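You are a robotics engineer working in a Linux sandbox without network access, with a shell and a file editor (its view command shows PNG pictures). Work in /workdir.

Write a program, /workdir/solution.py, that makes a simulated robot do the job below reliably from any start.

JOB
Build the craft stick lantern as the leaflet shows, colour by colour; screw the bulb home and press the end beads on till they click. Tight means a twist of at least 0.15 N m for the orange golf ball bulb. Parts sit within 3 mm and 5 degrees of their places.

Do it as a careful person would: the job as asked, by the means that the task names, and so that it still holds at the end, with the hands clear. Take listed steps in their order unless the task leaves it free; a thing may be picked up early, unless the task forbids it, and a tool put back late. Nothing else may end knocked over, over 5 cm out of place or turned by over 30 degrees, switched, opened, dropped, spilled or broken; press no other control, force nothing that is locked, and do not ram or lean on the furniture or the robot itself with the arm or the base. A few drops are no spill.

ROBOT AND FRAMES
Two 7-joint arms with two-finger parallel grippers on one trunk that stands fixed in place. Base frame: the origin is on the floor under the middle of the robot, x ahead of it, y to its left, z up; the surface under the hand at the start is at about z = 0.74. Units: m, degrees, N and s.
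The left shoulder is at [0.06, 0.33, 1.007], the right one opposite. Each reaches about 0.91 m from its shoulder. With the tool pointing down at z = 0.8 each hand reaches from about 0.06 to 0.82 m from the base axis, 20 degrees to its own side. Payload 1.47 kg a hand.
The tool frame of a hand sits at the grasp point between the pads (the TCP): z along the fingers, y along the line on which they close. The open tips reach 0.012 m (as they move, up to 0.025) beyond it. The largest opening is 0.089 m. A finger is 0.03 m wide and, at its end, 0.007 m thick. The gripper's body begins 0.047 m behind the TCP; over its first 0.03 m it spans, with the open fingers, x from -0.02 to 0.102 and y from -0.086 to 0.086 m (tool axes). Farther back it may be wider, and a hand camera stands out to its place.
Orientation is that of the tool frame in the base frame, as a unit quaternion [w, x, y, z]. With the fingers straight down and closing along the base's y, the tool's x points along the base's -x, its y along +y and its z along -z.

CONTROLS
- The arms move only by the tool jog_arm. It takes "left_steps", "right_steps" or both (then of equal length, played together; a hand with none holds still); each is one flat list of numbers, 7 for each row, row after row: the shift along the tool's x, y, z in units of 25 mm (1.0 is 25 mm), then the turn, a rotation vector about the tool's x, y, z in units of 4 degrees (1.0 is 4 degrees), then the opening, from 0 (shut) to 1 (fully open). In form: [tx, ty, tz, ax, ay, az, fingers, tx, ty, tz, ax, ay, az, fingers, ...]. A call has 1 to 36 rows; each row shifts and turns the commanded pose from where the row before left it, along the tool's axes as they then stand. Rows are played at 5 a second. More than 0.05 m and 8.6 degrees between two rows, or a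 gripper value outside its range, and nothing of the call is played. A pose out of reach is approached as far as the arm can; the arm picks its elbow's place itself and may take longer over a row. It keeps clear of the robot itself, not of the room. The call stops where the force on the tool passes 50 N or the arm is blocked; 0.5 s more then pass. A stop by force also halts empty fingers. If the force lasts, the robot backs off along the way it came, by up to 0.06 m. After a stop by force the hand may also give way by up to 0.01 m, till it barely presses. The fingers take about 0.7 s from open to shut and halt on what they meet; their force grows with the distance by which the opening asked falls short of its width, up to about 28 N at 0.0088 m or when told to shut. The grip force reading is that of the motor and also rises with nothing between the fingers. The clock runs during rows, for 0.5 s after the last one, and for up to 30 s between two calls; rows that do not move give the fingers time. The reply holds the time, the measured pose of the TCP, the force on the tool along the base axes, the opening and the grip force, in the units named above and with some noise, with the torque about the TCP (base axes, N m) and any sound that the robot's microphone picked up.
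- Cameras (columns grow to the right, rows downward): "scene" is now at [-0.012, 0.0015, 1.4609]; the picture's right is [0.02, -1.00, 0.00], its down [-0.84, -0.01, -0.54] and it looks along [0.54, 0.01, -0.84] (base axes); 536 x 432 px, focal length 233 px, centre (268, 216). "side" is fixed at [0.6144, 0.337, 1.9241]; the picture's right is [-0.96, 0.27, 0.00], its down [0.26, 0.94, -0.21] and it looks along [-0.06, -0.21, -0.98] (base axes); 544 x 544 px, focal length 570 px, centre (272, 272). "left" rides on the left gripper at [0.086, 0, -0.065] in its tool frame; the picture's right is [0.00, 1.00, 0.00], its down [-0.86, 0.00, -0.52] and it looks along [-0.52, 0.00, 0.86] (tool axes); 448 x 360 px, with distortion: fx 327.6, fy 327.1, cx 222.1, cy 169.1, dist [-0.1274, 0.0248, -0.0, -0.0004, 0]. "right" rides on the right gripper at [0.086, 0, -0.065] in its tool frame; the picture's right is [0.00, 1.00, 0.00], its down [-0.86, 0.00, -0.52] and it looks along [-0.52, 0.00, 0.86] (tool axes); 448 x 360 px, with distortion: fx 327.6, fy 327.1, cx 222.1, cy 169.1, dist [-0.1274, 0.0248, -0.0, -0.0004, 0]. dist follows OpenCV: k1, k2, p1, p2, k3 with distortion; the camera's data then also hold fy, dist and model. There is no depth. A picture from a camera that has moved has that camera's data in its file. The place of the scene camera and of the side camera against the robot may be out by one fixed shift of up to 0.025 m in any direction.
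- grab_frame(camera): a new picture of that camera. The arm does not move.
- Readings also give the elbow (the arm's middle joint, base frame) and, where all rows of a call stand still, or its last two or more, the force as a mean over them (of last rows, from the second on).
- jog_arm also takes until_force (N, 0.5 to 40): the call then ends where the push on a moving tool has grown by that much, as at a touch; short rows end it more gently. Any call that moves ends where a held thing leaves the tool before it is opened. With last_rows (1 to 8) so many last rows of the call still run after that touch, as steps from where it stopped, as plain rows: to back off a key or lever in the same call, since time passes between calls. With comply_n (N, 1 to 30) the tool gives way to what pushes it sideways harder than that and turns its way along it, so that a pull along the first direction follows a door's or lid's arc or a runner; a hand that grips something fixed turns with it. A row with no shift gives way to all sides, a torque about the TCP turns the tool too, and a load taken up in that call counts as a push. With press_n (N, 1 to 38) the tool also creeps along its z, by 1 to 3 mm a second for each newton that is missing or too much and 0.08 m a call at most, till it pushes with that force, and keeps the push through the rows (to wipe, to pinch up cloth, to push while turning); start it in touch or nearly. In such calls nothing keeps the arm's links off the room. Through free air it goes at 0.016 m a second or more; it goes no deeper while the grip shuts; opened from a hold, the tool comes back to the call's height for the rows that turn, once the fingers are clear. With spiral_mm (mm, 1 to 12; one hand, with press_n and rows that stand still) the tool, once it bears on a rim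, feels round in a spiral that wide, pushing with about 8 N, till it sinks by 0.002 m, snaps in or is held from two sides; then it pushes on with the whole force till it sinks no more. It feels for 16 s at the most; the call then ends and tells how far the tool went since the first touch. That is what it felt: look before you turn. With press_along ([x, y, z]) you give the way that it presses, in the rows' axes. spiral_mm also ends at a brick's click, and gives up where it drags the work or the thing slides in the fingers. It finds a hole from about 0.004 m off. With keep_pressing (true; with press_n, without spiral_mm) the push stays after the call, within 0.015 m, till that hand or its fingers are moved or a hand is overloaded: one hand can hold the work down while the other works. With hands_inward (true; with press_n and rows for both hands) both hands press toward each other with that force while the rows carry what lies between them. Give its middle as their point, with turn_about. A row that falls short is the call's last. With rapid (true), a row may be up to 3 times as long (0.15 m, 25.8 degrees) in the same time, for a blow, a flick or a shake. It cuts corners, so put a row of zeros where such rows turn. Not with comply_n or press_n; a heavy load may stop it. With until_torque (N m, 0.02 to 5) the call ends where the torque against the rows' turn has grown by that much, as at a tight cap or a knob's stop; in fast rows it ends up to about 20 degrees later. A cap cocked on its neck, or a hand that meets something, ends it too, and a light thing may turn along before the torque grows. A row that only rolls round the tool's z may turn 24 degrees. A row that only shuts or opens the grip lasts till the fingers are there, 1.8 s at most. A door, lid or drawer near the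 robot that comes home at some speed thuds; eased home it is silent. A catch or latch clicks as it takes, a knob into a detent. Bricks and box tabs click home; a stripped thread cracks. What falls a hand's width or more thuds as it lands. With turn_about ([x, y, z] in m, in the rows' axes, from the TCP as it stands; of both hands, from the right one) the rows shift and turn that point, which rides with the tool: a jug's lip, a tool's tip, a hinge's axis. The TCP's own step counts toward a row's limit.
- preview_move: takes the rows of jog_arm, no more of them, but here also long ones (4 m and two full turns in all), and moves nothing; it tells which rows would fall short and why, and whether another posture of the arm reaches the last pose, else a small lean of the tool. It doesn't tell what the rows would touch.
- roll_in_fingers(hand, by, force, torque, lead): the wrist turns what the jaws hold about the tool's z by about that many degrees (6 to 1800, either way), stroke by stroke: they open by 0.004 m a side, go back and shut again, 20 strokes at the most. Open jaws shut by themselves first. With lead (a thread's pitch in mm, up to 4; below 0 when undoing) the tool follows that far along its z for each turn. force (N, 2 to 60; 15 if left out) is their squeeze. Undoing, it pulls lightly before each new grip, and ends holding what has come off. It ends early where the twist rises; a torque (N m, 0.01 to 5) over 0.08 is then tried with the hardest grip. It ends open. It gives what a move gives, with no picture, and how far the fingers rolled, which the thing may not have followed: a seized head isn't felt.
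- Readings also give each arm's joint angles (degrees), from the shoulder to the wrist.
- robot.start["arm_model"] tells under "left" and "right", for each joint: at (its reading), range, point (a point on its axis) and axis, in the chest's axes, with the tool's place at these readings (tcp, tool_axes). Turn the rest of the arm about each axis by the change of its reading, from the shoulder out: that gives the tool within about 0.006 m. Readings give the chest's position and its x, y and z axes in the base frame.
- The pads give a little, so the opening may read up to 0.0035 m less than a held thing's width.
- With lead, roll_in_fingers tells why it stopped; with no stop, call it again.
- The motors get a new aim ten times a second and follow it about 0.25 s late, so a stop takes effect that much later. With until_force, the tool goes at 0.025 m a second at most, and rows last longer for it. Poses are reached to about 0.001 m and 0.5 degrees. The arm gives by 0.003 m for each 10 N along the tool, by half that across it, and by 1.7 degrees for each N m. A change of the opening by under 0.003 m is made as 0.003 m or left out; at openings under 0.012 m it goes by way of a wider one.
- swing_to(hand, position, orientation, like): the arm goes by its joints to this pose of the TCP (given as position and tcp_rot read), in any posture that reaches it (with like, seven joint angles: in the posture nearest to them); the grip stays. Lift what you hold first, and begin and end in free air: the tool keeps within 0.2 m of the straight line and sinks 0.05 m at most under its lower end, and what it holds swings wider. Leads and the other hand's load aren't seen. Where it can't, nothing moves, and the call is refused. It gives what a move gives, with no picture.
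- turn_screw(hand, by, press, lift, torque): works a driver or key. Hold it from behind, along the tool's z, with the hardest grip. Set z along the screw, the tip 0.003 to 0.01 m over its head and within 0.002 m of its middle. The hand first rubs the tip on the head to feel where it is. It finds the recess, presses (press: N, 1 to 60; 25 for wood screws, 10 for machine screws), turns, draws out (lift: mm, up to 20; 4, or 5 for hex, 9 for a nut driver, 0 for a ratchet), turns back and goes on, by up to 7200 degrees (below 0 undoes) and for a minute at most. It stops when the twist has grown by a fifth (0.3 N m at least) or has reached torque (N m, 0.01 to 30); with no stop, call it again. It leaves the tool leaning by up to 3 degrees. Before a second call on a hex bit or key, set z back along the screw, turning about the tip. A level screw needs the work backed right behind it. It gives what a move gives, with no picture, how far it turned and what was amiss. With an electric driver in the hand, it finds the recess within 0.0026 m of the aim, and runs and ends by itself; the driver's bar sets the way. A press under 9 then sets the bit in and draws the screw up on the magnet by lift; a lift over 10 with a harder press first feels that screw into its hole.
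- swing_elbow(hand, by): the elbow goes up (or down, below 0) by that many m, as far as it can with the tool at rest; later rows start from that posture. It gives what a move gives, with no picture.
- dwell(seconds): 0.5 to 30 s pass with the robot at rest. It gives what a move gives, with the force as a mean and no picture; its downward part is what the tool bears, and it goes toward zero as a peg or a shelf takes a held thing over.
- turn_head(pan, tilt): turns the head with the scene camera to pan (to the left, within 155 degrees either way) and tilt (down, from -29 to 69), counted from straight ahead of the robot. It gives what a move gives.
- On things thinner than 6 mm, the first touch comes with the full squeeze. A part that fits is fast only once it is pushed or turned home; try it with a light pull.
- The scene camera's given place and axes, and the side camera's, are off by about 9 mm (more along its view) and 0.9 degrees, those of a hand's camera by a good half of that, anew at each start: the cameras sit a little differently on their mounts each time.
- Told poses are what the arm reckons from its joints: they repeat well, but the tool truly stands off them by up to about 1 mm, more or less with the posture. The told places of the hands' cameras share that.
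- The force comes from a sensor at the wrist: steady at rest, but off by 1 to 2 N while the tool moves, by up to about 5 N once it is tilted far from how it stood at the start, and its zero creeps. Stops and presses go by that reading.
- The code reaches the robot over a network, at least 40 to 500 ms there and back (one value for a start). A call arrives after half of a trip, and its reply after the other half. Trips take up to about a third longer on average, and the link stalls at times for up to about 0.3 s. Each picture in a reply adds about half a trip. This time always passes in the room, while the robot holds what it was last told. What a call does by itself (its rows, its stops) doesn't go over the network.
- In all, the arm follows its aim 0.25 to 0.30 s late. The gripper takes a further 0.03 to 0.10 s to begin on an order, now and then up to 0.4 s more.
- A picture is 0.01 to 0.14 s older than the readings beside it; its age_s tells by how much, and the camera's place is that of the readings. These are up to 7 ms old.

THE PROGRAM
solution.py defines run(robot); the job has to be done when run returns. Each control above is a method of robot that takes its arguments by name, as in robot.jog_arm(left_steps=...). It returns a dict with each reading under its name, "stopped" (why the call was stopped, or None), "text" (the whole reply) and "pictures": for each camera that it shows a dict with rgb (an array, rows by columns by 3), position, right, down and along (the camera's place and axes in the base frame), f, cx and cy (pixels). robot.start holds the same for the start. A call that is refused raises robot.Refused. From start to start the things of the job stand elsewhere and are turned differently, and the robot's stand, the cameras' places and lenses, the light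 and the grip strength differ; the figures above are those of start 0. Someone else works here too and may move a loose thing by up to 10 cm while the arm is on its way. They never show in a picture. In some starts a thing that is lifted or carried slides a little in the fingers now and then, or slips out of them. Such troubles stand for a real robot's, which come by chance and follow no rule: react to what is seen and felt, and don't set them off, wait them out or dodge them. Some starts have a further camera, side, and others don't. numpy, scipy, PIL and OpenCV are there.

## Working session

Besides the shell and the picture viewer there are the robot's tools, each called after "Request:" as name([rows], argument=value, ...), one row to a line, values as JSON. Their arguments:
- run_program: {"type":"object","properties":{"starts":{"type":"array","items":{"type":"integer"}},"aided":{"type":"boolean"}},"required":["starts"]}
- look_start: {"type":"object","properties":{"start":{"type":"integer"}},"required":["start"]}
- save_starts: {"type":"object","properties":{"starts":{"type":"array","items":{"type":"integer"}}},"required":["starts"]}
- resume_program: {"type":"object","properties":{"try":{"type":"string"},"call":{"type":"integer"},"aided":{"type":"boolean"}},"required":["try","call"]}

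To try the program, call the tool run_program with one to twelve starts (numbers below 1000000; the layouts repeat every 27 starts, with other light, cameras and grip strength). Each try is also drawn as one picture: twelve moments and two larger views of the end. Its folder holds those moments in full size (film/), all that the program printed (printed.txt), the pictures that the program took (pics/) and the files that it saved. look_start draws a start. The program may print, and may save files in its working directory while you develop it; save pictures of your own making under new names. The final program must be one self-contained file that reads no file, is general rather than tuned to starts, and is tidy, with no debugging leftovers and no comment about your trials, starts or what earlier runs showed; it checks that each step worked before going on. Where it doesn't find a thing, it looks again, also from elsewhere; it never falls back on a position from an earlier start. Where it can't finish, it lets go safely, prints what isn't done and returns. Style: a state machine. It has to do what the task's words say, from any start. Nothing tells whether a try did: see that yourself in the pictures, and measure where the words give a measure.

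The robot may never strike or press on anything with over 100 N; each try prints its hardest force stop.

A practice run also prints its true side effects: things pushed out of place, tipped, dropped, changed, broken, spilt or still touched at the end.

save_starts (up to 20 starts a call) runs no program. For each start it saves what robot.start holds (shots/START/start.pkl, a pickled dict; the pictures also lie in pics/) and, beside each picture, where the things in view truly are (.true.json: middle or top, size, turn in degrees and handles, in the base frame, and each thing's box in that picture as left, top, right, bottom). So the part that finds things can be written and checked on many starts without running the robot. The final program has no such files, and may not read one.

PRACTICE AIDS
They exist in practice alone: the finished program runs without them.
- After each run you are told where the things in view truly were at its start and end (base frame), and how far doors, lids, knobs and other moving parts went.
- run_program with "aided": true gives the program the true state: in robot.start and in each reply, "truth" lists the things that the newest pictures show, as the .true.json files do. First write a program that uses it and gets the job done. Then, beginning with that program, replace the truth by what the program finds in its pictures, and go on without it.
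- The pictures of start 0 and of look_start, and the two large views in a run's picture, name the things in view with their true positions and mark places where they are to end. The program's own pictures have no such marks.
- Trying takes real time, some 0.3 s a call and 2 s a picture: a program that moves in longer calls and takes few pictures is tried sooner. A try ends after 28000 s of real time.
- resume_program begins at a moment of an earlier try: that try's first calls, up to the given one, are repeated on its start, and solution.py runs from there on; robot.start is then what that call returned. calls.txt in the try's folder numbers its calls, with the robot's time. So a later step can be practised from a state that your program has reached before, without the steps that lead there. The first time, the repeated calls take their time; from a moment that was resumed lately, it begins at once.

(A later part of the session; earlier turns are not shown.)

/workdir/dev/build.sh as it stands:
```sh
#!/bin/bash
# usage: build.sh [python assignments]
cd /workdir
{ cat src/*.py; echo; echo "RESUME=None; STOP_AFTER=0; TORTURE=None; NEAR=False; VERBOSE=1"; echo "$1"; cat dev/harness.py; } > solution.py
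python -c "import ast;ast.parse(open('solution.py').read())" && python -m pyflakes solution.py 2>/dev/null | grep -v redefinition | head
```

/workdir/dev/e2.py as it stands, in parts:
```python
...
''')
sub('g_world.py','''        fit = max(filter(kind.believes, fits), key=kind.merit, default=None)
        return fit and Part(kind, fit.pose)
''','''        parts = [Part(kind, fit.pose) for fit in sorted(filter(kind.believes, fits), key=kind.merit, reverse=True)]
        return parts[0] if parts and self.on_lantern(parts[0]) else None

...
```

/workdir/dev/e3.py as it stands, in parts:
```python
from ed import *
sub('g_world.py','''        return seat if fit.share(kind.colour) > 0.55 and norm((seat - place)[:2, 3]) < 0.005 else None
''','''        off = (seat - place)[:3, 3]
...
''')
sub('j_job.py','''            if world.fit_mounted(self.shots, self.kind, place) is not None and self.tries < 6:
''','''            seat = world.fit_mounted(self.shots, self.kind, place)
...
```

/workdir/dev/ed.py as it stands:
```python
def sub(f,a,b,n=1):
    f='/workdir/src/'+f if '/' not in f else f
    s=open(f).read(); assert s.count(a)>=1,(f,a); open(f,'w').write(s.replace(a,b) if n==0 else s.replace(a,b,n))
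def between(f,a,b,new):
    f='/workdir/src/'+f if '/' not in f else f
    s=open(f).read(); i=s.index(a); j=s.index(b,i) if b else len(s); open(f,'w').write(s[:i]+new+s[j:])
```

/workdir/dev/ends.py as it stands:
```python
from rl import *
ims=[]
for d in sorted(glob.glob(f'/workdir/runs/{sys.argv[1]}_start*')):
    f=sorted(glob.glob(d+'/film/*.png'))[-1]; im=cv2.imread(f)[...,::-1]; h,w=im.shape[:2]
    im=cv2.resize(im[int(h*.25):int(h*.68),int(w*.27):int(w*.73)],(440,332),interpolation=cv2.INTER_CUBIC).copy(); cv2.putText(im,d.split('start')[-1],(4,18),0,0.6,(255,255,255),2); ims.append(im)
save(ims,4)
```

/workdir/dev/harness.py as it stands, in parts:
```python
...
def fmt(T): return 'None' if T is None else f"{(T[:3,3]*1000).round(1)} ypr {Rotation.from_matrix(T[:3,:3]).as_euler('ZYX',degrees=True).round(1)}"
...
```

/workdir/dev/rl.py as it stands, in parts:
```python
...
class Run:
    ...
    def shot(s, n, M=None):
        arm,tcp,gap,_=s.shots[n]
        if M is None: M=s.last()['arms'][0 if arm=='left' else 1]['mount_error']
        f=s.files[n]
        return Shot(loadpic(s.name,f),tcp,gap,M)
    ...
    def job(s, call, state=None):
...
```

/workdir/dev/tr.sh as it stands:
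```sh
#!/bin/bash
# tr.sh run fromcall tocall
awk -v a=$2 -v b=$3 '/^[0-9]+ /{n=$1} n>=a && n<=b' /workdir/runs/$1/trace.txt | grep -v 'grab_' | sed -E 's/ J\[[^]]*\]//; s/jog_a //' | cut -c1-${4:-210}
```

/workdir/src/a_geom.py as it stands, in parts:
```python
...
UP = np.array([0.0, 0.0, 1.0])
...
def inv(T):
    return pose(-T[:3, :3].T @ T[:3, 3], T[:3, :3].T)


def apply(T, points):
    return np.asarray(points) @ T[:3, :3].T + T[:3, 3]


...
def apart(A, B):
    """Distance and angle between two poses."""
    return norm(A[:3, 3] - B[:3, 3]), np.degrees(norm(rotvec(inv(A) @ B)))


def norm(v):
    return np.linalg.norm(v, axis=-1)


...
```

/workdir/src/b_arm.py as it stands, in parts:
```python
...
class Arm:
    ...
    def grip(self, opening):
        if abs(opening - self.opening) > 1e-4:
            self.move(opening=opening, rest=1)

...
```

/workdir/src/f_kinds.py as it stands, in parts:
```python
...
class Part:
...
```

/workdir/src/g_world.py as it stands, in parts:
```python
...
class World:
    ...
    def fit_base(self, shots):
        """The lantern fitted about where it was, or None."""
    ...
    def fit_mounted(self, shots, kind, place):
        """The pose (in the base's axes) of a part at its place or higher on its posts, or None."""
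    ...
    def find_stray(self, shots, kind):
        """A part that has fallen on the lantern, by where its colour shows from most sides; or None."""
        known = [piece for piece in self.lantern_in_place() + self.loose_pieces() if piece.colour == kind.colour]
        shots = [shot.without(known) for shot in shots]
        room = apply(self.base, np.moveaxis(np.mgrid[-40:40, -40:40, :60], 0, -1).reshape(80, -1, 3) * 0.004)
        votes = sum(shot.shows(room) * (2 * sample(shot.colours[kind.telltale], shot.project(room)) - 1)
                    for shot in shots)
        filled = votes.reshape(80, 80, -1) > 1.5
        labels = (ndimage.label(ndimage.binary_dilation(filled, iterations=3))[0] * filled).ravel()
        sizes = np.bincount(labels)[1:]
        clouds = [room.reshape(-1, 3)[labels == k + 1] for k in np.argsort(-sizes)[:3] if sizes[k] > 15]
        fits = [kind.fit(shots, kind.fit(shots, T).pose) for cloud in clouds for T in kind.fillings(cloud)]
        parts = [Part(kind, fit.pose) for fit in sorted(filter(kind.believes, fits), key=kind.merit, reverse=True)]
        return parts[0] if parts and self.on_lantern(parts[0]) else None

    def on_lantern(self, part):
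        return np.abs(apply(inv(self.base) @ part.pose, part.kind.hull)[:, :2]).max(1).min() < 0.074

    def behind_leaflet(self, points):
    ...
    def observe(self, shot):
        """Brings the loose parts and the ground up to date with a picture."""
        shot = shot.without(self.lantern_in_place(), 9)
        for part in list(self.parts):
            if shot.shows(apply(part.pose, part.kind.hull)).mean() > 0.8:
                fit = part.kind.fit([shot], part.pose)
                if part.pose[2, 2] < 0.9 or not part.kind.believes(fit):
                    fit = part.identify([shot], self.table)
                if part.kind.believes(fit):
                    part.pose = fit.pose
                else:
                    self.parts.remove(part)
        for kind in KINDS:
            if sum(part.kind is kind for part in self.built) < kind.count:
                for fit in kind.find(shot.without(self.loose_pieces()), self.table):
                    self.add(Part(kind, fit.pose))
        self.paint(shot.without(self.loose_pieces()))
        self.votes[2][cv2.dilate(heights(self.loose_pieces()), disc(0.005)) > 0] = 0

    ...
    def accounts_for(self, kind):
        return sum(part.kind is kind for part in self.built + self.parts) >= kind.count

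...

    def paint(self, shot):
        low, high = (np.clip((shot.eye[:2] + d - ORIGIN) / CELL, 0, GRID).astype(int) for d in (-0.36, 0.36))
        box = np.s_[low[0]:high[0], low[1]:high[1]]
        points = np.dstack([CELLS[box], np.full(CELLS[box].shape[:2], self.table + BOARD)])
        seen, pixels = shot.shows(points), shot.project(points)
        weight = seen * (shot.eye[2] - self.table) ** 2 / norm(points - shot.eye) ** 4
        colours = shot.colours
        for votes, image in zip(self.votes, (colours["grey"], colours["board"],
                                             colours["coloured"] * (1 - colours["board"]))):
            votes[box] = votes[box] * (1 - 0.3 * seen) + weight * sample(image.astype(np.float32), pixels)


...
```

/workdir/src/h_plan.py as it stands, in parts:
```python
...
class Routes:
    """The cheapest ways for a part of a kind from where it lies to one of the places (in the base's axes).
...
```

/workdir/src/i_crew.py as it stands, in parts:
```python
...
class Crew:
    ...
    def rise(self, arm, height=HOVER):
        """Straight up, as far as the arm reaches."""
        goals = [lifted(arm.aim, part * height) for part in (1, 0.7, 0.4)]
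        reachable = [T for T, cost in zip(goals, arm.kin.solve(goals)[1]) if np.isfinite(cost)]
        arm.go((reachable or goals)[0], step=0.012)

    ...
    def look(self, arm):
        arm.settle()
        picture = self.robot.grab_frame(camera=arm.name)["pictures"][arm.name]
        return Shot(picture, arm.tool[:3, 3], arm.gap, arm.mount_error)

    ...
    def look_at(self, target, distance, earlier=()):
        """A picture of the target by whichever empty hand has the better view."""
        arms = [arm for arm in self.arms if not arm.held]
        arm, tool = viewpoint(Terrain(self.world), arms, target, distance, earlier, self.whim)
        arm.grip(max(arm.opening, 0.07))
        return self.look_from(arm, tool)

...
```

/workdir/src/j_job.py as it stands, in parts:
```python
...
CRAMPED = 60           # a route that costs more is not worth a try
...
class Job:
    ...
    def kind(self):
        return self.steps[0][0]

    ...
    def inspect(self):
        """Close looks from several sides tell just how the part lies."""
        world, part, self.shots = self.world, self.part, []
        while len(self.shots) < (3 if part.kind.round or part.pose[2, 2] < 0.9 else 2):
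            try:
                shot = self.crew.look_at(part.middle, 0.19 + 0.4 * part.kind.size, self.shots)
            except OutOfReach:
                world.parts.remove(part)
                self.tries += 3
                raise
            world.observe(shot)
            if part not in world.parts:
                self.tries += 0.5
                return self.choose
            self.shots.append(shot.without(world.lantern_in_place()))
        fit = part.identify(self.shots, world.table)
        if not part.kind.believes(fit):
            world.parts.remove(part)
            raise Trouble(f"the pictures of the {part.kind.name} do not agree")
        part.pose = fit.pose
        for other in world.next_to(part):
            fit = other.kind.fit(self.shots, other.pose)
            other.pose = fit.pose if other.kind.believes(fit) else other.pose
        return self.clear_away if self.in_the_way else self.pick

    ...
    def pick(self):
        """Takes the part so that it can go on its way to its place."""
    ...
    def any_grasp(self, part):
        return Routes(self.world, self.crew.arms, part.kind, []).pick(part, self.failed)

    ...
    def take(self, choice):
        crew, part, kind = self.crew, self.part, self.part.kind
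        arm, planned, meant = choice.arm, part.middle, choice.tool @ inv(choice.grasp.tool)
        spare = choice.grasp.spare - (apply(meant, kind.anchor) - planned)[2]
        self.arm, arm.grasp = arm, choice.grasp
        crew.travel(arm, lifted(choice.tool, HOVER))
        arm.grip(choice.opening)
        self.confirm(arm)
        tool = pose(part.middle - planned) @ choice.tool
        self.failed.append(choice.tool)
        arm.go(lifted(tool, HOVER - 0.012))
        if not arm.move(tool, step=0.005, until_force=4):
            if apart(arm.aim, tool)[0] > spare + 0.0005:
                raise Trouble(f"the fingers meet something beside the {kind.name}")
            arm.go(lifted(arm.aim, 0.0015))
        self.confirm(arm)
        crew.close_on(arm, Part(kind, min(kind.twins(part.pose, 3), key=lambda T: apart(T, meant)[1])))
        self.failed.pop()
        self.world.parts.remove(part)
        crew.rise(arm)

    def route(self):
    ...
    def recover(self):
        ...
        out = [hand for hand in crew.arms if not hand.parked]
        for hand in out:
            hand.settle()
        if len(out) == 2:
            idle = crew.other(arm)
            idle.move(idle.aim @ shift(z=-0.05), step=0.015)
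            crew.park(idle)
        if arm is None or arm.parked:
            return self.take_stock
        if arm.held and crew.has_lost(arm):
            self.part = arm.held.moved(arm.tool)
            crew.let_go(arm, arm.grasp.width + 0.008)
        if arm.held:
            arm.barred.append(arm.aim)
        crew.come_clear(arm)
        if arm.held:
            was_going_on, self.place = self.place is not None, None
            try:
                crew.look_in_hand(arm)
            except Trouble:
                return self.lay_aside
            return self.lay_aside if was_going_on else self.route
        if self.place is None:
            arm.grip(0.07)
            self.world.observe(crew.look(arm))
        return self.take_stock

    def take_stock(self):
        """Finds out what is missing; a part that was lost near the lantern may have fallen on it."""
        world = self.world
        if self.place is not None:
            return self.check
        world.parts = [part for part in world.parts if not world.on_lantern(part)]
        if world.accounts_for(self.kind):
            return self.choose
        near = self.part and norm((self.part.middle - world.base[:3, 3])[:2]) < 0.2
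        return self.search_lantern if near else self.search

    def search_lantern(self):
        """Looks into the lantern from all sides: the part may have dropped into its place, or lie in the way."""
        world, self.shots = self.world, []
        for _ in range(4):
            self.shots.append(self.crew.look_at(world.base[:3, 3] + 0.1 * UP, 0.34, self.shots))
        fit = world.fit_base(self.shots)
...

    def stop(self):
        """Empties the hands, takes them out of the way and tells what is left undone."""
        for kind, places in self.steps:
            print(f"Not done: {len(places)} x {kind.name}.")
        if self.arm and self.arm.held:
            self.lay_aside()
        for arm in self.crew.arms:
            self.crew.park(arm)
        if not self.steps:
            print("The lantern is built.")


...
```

View /workdir/dev/v.png

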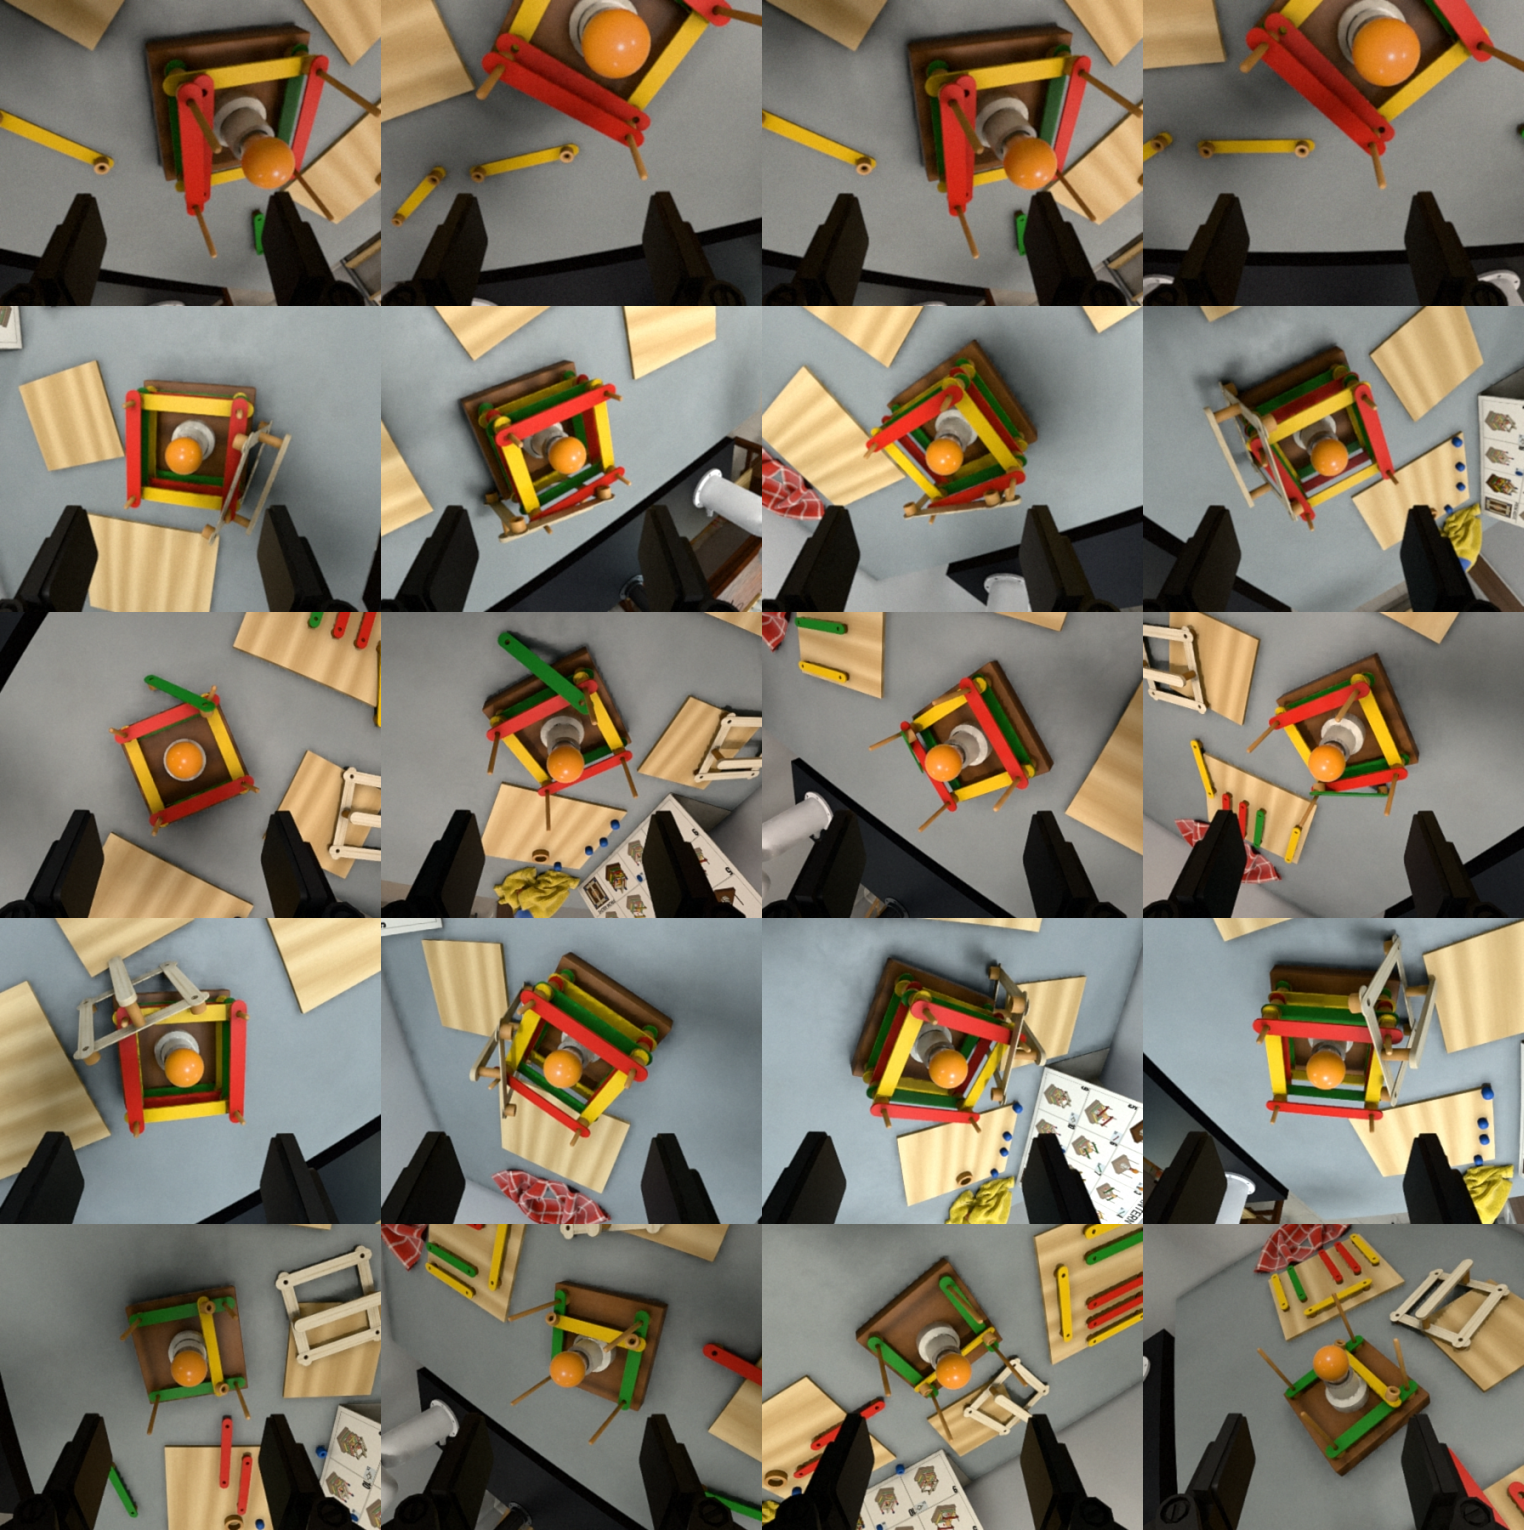

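```bash
cd /workdir/dev; ./tr.sh 028_start69 593 612 140 | grep -E "^(==|!!|  )" | cut -c1-150; ./tr.sh 028_start72 366 382 190 | cut -c1-190 | grep -v "^  base"; cat > t100.py <<'E'
from rl import *
r=Run('028_start69')
for c,st,d in r.snaps:
    if 590<c<605: print(c,st,[(p[0][:3],apply(inv(d['world']['base']),p[1][:3,3]).round(3)) for p in d['parts'] if p[0][:3]=='red'])
for name,call,lo,hi in(('028_start72',382,382,396),('028_start77',276,276,291)):
    r=Run(name); job=r.job(call,'search_lantern'); shots=[r.shot(n) for n in sorted(r.shots) if lo<n<=hi][-4:]
    P=job.world.find_stray(shots,job.kind); 
    for add in (0,1):
        if add: job.world.parts.append(P)
        for fl in (job.failed,[]):
            c=Routes(job.world,job.crew.arms,P.kind,[]).pick(P,fl); print(name,add,len(fl),'grasp',round(c.cost,1),c.arm and c.arm.name,c.tool is not None and fmt(inv(P.pose)@c.tool))
E
python3 t100.py
```

```text
== recover red slat call 594 t 1048.7 tries 0
== take_stock red slat call 598 t 1051.5 tries 0
== choose red slat call 598 t 1051.5 tries 0
  pickplan [0.667 0.253 0.76 ] 2.0 left True [ 0.   -0.02 -1.  ]
  pickplan [0.709 0.253 0.758] 2.4 left True [-0.01  0.14 -0.99]
  pickplan [0.607 0.469 0.752] 51.4 left False [ 0.04  0.22 -0.98]
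== inspect red slat call 598 t 1051.5 tries 0
  part [669.7 253.8 748.1] ypr [91.8 -0.  -0. ] axis [-0. -0.  1.]
== pick red slat call 604 t 1062.3 tries 0
  pickplan [0.67  0.254 0.762] 1.2 left True [ 0.  0. -1.]
  stray [ 91.2 -29.5  42.1] ypr [22.2 37.7 28.5]
  seat False
  seat False
  pickplan [0.47  0.037 0.792] 0.2 right True [ 0.39 -0.6  -0.7 ]
== clear_away green slat call 366 t 597.7 tries 0
  pickplan [0.47  0.037 0.792] 31.1 right False [-0.24 -0.09 -0.97]
367 swing  t=606.7 r p[0.5846, -0.0411, 0.9761] z[-0.18  0.11 -0.98] F[-0.2, 0.7, 1.3] T[-0.12, -0.05, 0.01] g 0.0696
368 swing  t=608.8 r p[0.5207, 0.0288, 0.9074] z[-0.24 -0.09 -0.97] F[0.3, 0.4, 1.1] T[-0.05, 0.01, 0.01] g 0.0696
369 right=1 t=610.0 r p[0.5207, 0.0288, 0.9073] z[-0.24 -0.09 -0.97] F[0.2, 0.4, 1.0] T[-0.05, 0.0, 0.02] g 0.0295
370 right=1 t=610.8 r p[0.5207, 0.0289, 0.9073] z[-0.24 -0.09 -0.97] F[0.4, 0.3, 0.8] T[-0.04, 0.03, 0.02] g 0.0295
372 right=1 t=611.9 r p[0.5204, 0.0282, 0.8957] z[-0.24 -0.09 -0.97] F[0.3, 0.5, 0.8] T[-0.07, 0.02, 0.02] g 0.0295
373 right=8 until=4 t=614.1 r p[0.5209, 0.0283, 0.8572] z[-0.24 -0.09 -0.97] F[0.4, 0.4, 0.8] T[-0.05, 0.04, 0.03] g 0.0295
374 right=1 t=614.9 r p[0.5209, 0.0284, 0.8574] z[-0.24 -0.09 -0.97] F[0.4, 0.2, 1.0] T[-0.02, 0.03, 0.01] g 0.0295
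376 right=1 t=616.4 r p[0.5221, 0.0302, 0.8593] z[-0.22 -0.07 -0.97] F[1.4, 3.2, 2.8] T[0.48, -0.44, -0.01] g 0.0132
377 right=1 t=617.4 r p[0.5212, 0.0284, 0.8572] z[-0.24 -0.09 -0.97] F[0.6, 0.5, 0.8] T[-0.06, 0.09, 0.02] g 0.0305
!! clear_away the fingers did not close on the green slat as they should
== recover green slat call 377 t 617.4 tries 1
378 right=1 t=618.2 r p[0.5212, 0.0284, 0.857] z[-0.24 -0.09 -0.97] F[0.5, 0.3, 0.8] T[-0.03, 0.05, 0.01] g 0.0305
379 right=9 t=620.7 r p[0.5205, 0.0289, 0.9478] z[-0.24 -0.09 -0.97] F[0.6, 0.3, 0.8] T[-0.04, 0.07, 0.01] g 0.0305
380 right=1 t=621.9 r p[0.5205, 0.029, 0.9478] z[-0.24 -0.09 -0.97] F[0.4, 0.3, 0.8] T[-0.03, 0.03, 0.0] g 0.0703
381 right=1 t=622.7 r p[0.5205, 0.029, 0.9478] z[-0.24 -0.09 -0.97] F[0.3, 0.2, 1.1] T[-0.01, 0.02, 0.0] g 0.0703
== take_stock green slat call 382 t 622.7 tries 1
== search_lantern green slat call 382 t 622.7 tries 1
591 route [('red', array([ 0.138, -0.291,  0.006])), ('red', array([ 0.109, -0.322,  0.004])), ('red', array([ 0.349, -0.392,  0.013]))]
591 mount [('red', array([ 0.138, -0.291,  0.006])), ('red', array([ 0.109, -0.322,  0.004])), ('red', array([ 0.349, -0.392,  0.013]))]
594 recover [('red', array([ 0.138, -0.291,  0.006])), ('red', array([ 0.109, -0.322,  0.004])), ('red', array([ 0.349, -0.392,  0.013]))]
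598 take_stock [('red', array([ 0.138, -0.291,  0.006])), ('red', array([ 0.109, -0.322,  0.004])), ('red', array([ 0.349, -0.392,  0.013]))]
598 choose [('red', array([ 0.138, -0.291,  0.006])), ('red', array([ 0.109, -0.322,  0.004])), ('red', array([ 0.349, -0.392,  0.013]))]
598 inspect [('red', array([ 0.138, -0.291,  0.006])), ('red', array([ 0.109, -0.322,  0.004])), ('red', array([ 0.349, -0.392,  0.013]))]
604 pick [('red', array([ 0.137, -0.294,  0.008])), ('red', array([ 0.109, -0.327,  0.007])), ('red', array([ 0.349, -0.392,  0.013]))]
028_start72 0 1 grasp 2.2 right [10.4  1.1 33.9] ypr [180. -20. 180.]
028_start72 0 0 grasp 2.2 right [10.4  1.1 33.9] ypr [180. -20. 180.]
028_start72 1 1 grasp inf None False
028_start72 1 0 grasp inf None False
028_start77 0 0 grasp inf None False
028_start77 0 0 grasp inf None False
028_start77 1 0 grasp inf None False
028_start77 1 0 grasp inf None False
```

```bash
cd /workdir/dev; cat > e4.py <<'E'
from ed import *
between('j_job.py','''        if self.place is None:
            arm.grip(0.07)
''','''    def stop(self):''','''        return self.take_stock

    def take_stock(self):
        """With empty hands: finds out whether a part is missing, and where to look for it first."""
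        world, arm, part = self.world, self.arm, self.part
        if self.place is not None:
            return self.check
        if part and part not in world.parts and norm((part.middle - world.base[:3, 3])[:2]) < 0.2:
            return self.search_lantern
        if arm and not arm.parked:
            arm.grip(0.07)
            world.observe(self.crew.look(arm))
        return self.choose if world.accounts_for(self.kind) else self.search

    def search_lantern(self):
        """A part that was lost near the lantern may have dropped into its place, or lie there in the way."""
        world, kind, self.shots = self.world, self.kind, []
        for _ in range(4):
            self.shots.append(self.crew.look_at(world.base[:3, 3] + 0.1 * UP, 0.34, self.shots))
        fit = world.fit_base(self.shots)
        world.base = fit.pose if fit else world.base
        stray = world.find_stray(self.shots, kind)
        for place in self.steps[0][1]:
            seat = world.fit_mounted(self.shots, kind, place)
            if seat is not None and (stray is None or apart(world.base @ seat, stray.pose)[0] < 0.006):
                self.place = place
                return self.check
        if stray and self.any_grasp(stray).cost < CRAMPED:
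            self.part = stray
            return self.clear_away
        for shot in self.shots:
            world.observe(shot)
        return self.choose if world.accounts_for(kind) else self.search

''')
sub('j_job.py','''        self.world.parts.remove(part)
        crew.rise(arm)
''','''        self.world.forget(part)
        crew.rise(arm)
''')
sub('j_job.py','world.parts.remove(part)','world.forget(part)',0)
sub('g_world.py','''                else:
                    self.parts.remove(part)
''','''                else:
                    self.forget(part)
''')
sub('g_world.py','''    def paint(self, shot):''','''    def forget(self, part):
        self.parts = [other for other in self.parts if other is not part]

    def paint(self, shot):''')
sub('g_world.py','''        parts = [Part(kind, fit.pose) for fit in sorted(filter(kind.believes, fits), key=kind.merit, reverse=True)]
        return parts[0] if parts and self.on_lantern(parts[0]) else None

    def on_lantern(self, part):
        return np.abs(apply(inv(self.base) @ part.pose, part.kind.hull)[:, :2]).max(1).min() < 0.074
''','''        fit = max(filter(kind.believes, fits), key=kind.merit, default=None)
        over_plate = fit and np.abs(apply(inv(self.base) @ fit.pose, kind.hull)[:, :2]).max(1).min() < 0.08
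        return Part(kind, fit.pose) if over_plate else None
''')
sub('g_world.py','for part in list(self.parts):','for part in self.parts:')
E
python3 e4.py; sed -n '/def recover/,/def take_stock/p' ../src/j_job.py; grep -n "forget\|parts.remove" ../src/*.py; ./build.sh "RESUME=('/workdir/runs/028_start72/snaps.pkl',349,'recover'); STOP_AFTER=8"; grep -n "== recover" ../runs/028_start72/trace.txt | head -2;  grep -n "== recover" ../runs/028_start69/trace.txt | tail -1
```

```text
    def recover(self):
        """Draws the hands back, finds out what they still hold, and goes on from there."""
        crew, arm = self.crew, self.arm
        if not self.world.surveyed:
            self.tries += 3
            return self.survey
        out = [hand for hand in crew.arms if not hand.parked]
        for hand in out:
            hand.settle()
        if len(out) == 2:
            idle = crew.other(arm)
            idle.move(idle.aim @ shift(z=-0.05), step=0.015)
            crew.park(idle)
        if arm is None or arm.parked:
            return self.take_stock
        if arm.held and crew.has_lost(arm):
            self.part = arm.held.moved(arm.tool)
            crew.let_go(arm, arm.grasp.width + 0.008)
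        if arm.held:
            arm.barred.append(arm.aim)
        crew.come_clear(arm)
        if arm.held:
            was_going_on, self.place = self.place is not None, None
            try:
                crew.look_in_hand(arm)
            except Trouble:
                return self.lay_aside
            return self.lay_aside if was_going_on else self.route
        return self.take_stock

    def take_stock(self):
../src/g_world.py:126:                    self.forget(part)
../src/g_world.py:152:    def forget(self, part):
../src/j_job.py:187:                world.forget(part)
../src/j_job.py:197:            world.forget(part)
../src/j_job.py:285:        self.world.forget(part)
517:== recover green slat call 349 t 577.2 tries 0
556:== recover green slat call 377 t 617.4 tries 1
853:== recover red slat call 594 t 1048.7 tries 0
```

Request:
resume_program(try="028_start72", call=349)

```text
start 72: the program ran to its end; ended at 690 s after 69 calls; force stops 0; side effects: none; picture: runs/029_start72/film.png
truly, at the start (base frame, m): lantern base middle [0.529, -0.051, 0.813], turned 53.0 degrees; green slat middle [0.586, 0.31, 0.756], turned -81.0 degrees; green slat middle [0.51, -0.294, 0.756], turned -88.0 degrees; yellow slat middle [0.5, 0.296, 0.756], turned -81.0 degrees; yellow slat middle [0.748, 0.225, 0.752], turned -63.0 degrees; red slat middle [0.64, -0.289, 0.756], turned -88.0 degrees; red slat middle [0.628, 0.317, 0.756], turned -81.0 degrees; green slat middle [0.553, -0.293, 0.756], turned -88.0 degrees; green slat middle [0.543, 0.303, 0.756], turned -81.0 degrees; yellow slat middle [0.563, 0.168, 0.752], turned 37.0 degrees; yellow slat middle [0.683, -0.288, 0.756], turned -88.0 degrees; red slat middle [0.671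, 0.324, 0.756], turned -81.0 degrees; red slat middle [0.596, -0.291, 0.756], turned -88.0 degrees; handle frame middle [0.846, 0.023, 0.769], turned 110.0 degrees; orange golf ball bulb middle [0.597, -0.465, 0.759], turned -94.0 degrees; blue end bead middle [0.734, -0.235, 0.757], turned 133.0 degrees
truly, at the end (base frame, m): lantern base middle [0.529, -0.051, 0.813], turned 52.0 degrees; green slat middle [0.586, 0.31, 0.756], turned -81.0 degrees; green slat middle [0.577, -0.088, 0.776], turned -128.0 degrees; yellow slat middle [0.5, 0.296, 0.756], turned -81.0 degrees; yellow slat middle [0.748, 0.225, 0.752], turned -63.0 degrees; red slat middle [0.577, -0.088, 0.806], turned -128.0 degrees; red slat middle [0.628, 0.317, 0.756], turned -81.0 degrees; green slat middle [0.482, -0.014, 0.776], turned 52.0 degrees; green slat middle [0.566, -0.003, 0.821], turned 142.0 degrees; yellow slat middle [0.566, -0.004, 0.791], turned 142.0 degrees; yellow slat middle [0.492, -0.098, 0.791], turned 142.0 degrees; red slat middle [0.671, 0.324, 0.756], turned -81.0 degrees; red slat middle [0.482, -0.014, 0.806], turned 52.0 degrees; handle frame middle [0.846, 0.023, 0.769], turned 110.0 degrees; orange golf ball bulb middle [0.529, -0.051, 0.833], turned -50.0 degrees; blue end bead middle [0.734, -0.235, 0.757], turned 133.0 degrees
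[364] search_lantern green slat
[376] clear_away green slat
[381] lay_aside green slat
[385] search green slat
calls 418 time 689.4 built 8
```

```bash
cd /workdir/dev; tail -8 ../runs/028_start69/trace.txt | cut -c1-200; python3 ends.py 026; cp v.png v026.png; python3 ends.py 028; python3 -c "
import cv2,numpy as np
a=cv2.imread('v026.png');b=cv2.imread('v.png');cv2.imwrite('v.png',np.vstack([a,b]))"
```

```text
== push_down red slat call 757 t 1348.6 tries 24
758 jog_a left_=1 t=1352.0 l p[0.4907, 0.0707, 0.9431] z[ 0.26 -0.21 -0.94] F[0.7, -0.1, -0.1] T[0.0, 0.08, -0.04] g 0.0 J[ 35  -4  -5 132   5  33  92]
759 swing  t=1354.5 l p[0.5119, -0.0053, 0.9465] z[ 0. -0. -1.] F[0.2, 0.2, -0.3] T[-0.04, 0.02, -0.02] g 0.0 J[35 19  2 96 -1 65 22]
760 jog_a left_=27 until=10 t=1360.5 l p[0.5123, -0.0051, 0.8525] z[ 0.01 -0.01 -1.  ] F[0.5, -0.3, 0.4] T[0.03, 0.04, -0.01] g 0.0 J[ 34  24   2 104  -1  51  22] STOP stopped in row 27 (left hand): t
761 jog_a left_=10 t=1363.2 l p[0.5115, -0.0045, 0.9692] z[-0. -0. -1.] F[0.1, 0.1, -0.4] T[-0.02, 0.02, -0.02] g 0.0 J[34 18  3 94 -1 68 22]
762 jog_a left_=1 t=1364.7 l p[0.5116, -0.0046, 0.9695] z[-0. -0. -1.] F[0.3, 0.0, -0.3] T[-0.01, 0.04, -0.02] g 0.0699 J[34 18  3 94 -1 68 22]
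== stop red slat call 762 t 1364.7 tries 26
763 swing  t=1366.7 l p[0.4397, 0.3509, 1.3002] z[ 0.42  0.   -0.91] F[0.9, 0.4, -0.9] T[-0.05, 0.04, -0.03] g 0.0699 J[ -3 -26  -1  95   1  87  -4]
```

View /workdir/dev/v.png

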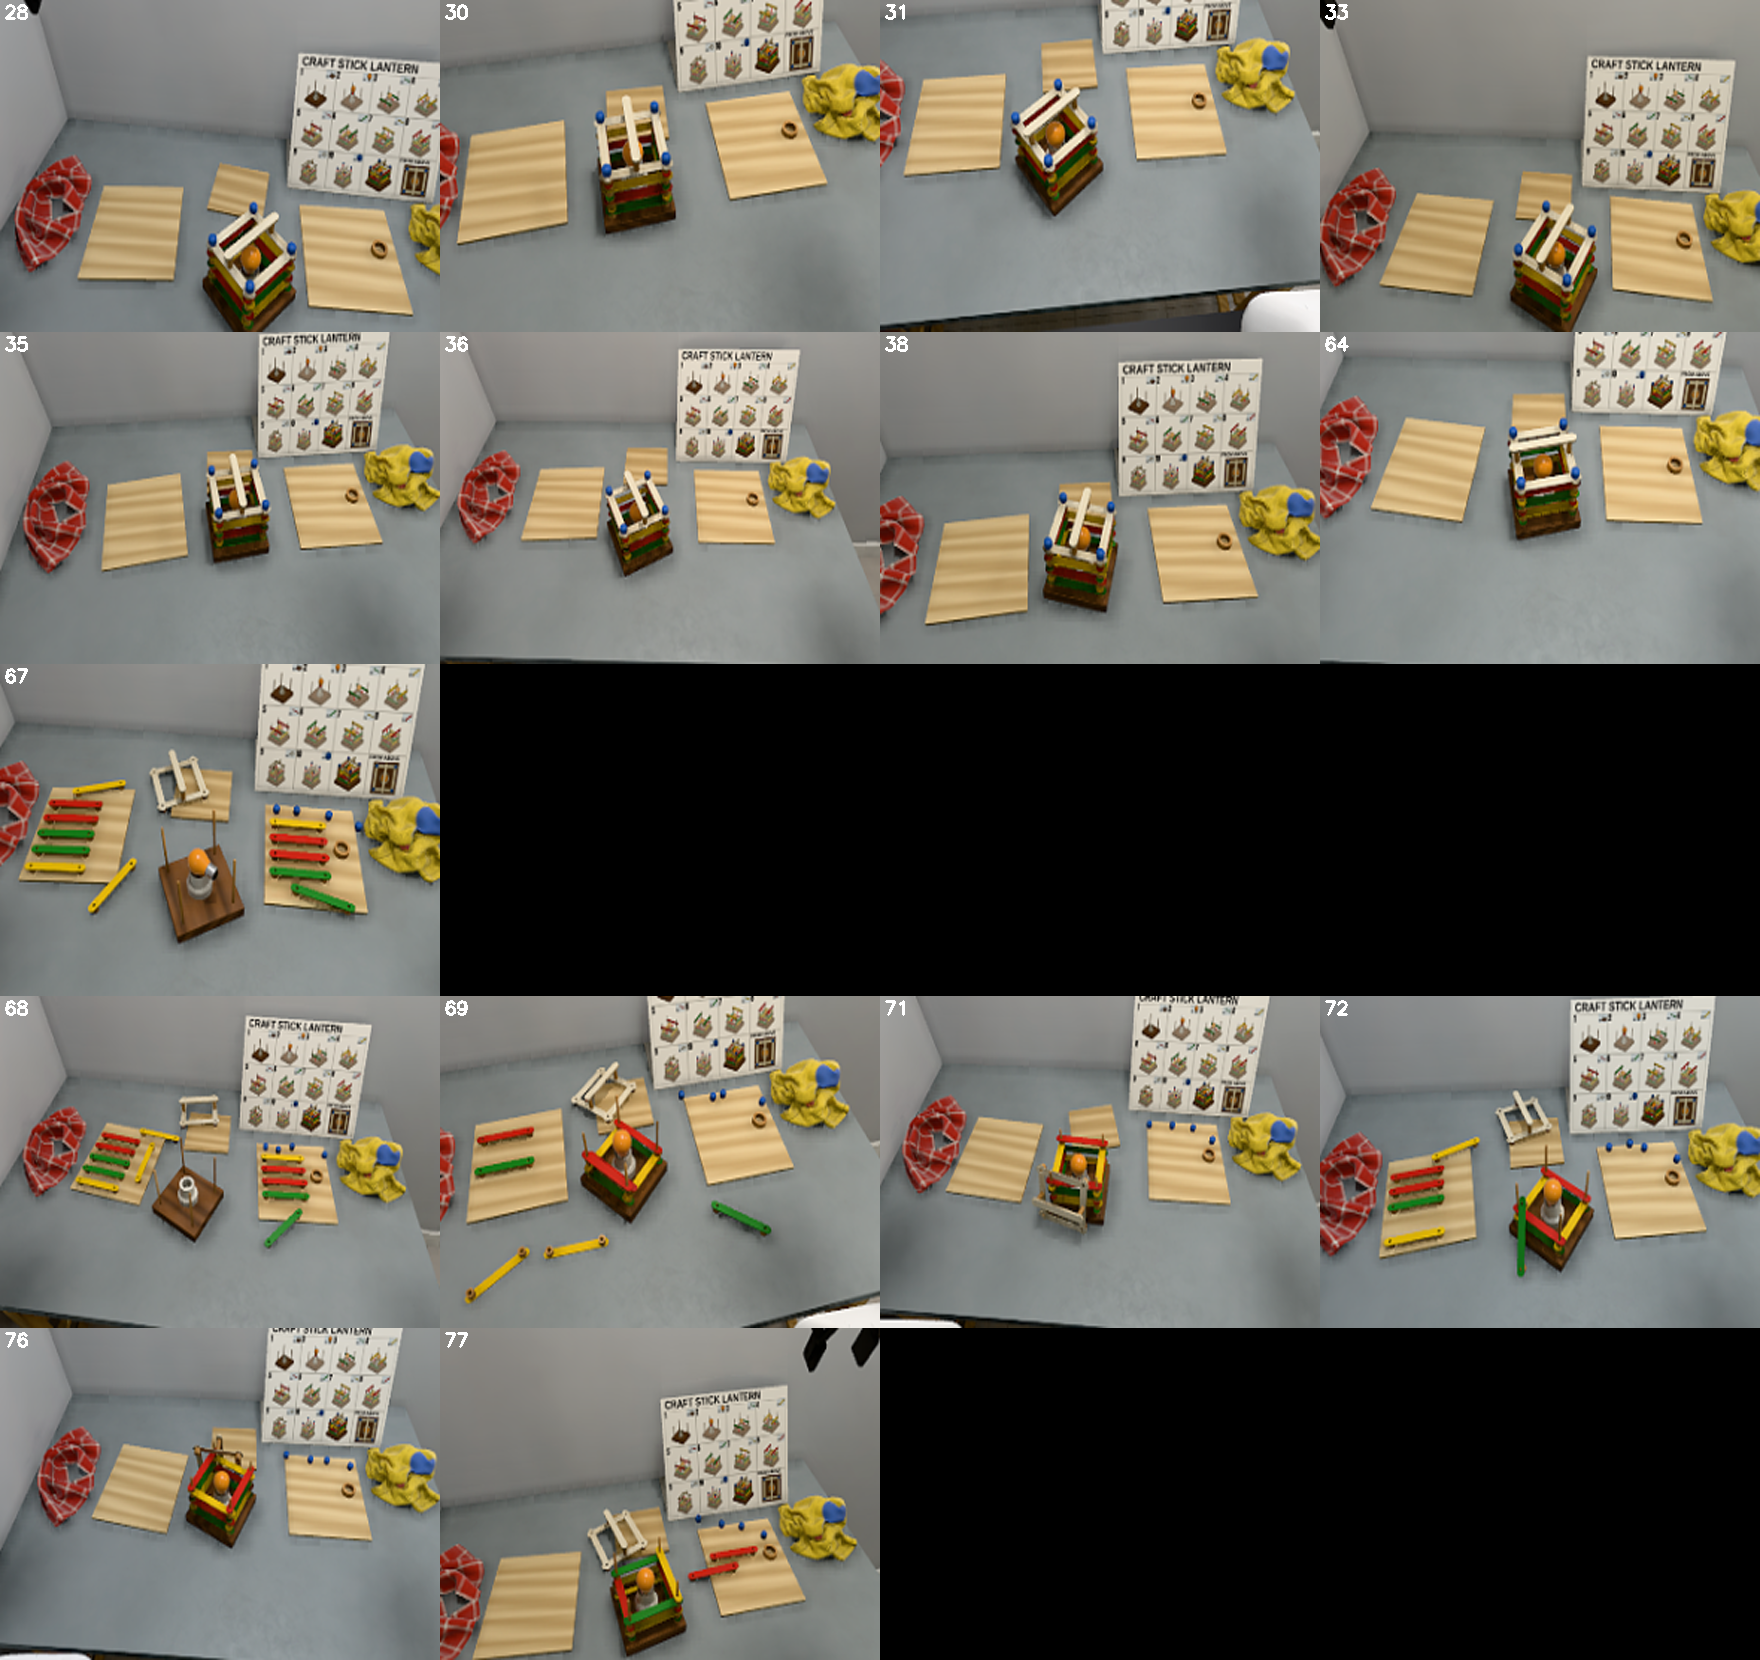

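```bash
cd /workdir/dev; ./build.sh; awk 'length>120{print FILENAME": "FNR}' ../src/*.py; rm -rf ../bak/src_030; cp -r ../src ../bak/src_030; grep -n "^RESUME" ../solution.py; df -h /workdir | tail -1
```

```text
2363:RESUME=None; STOP_AFTER=0; TORTURE=None; NEAR=False; VERBOSE=1
/dev/vda        252G  7.6G   74G  10% /
```

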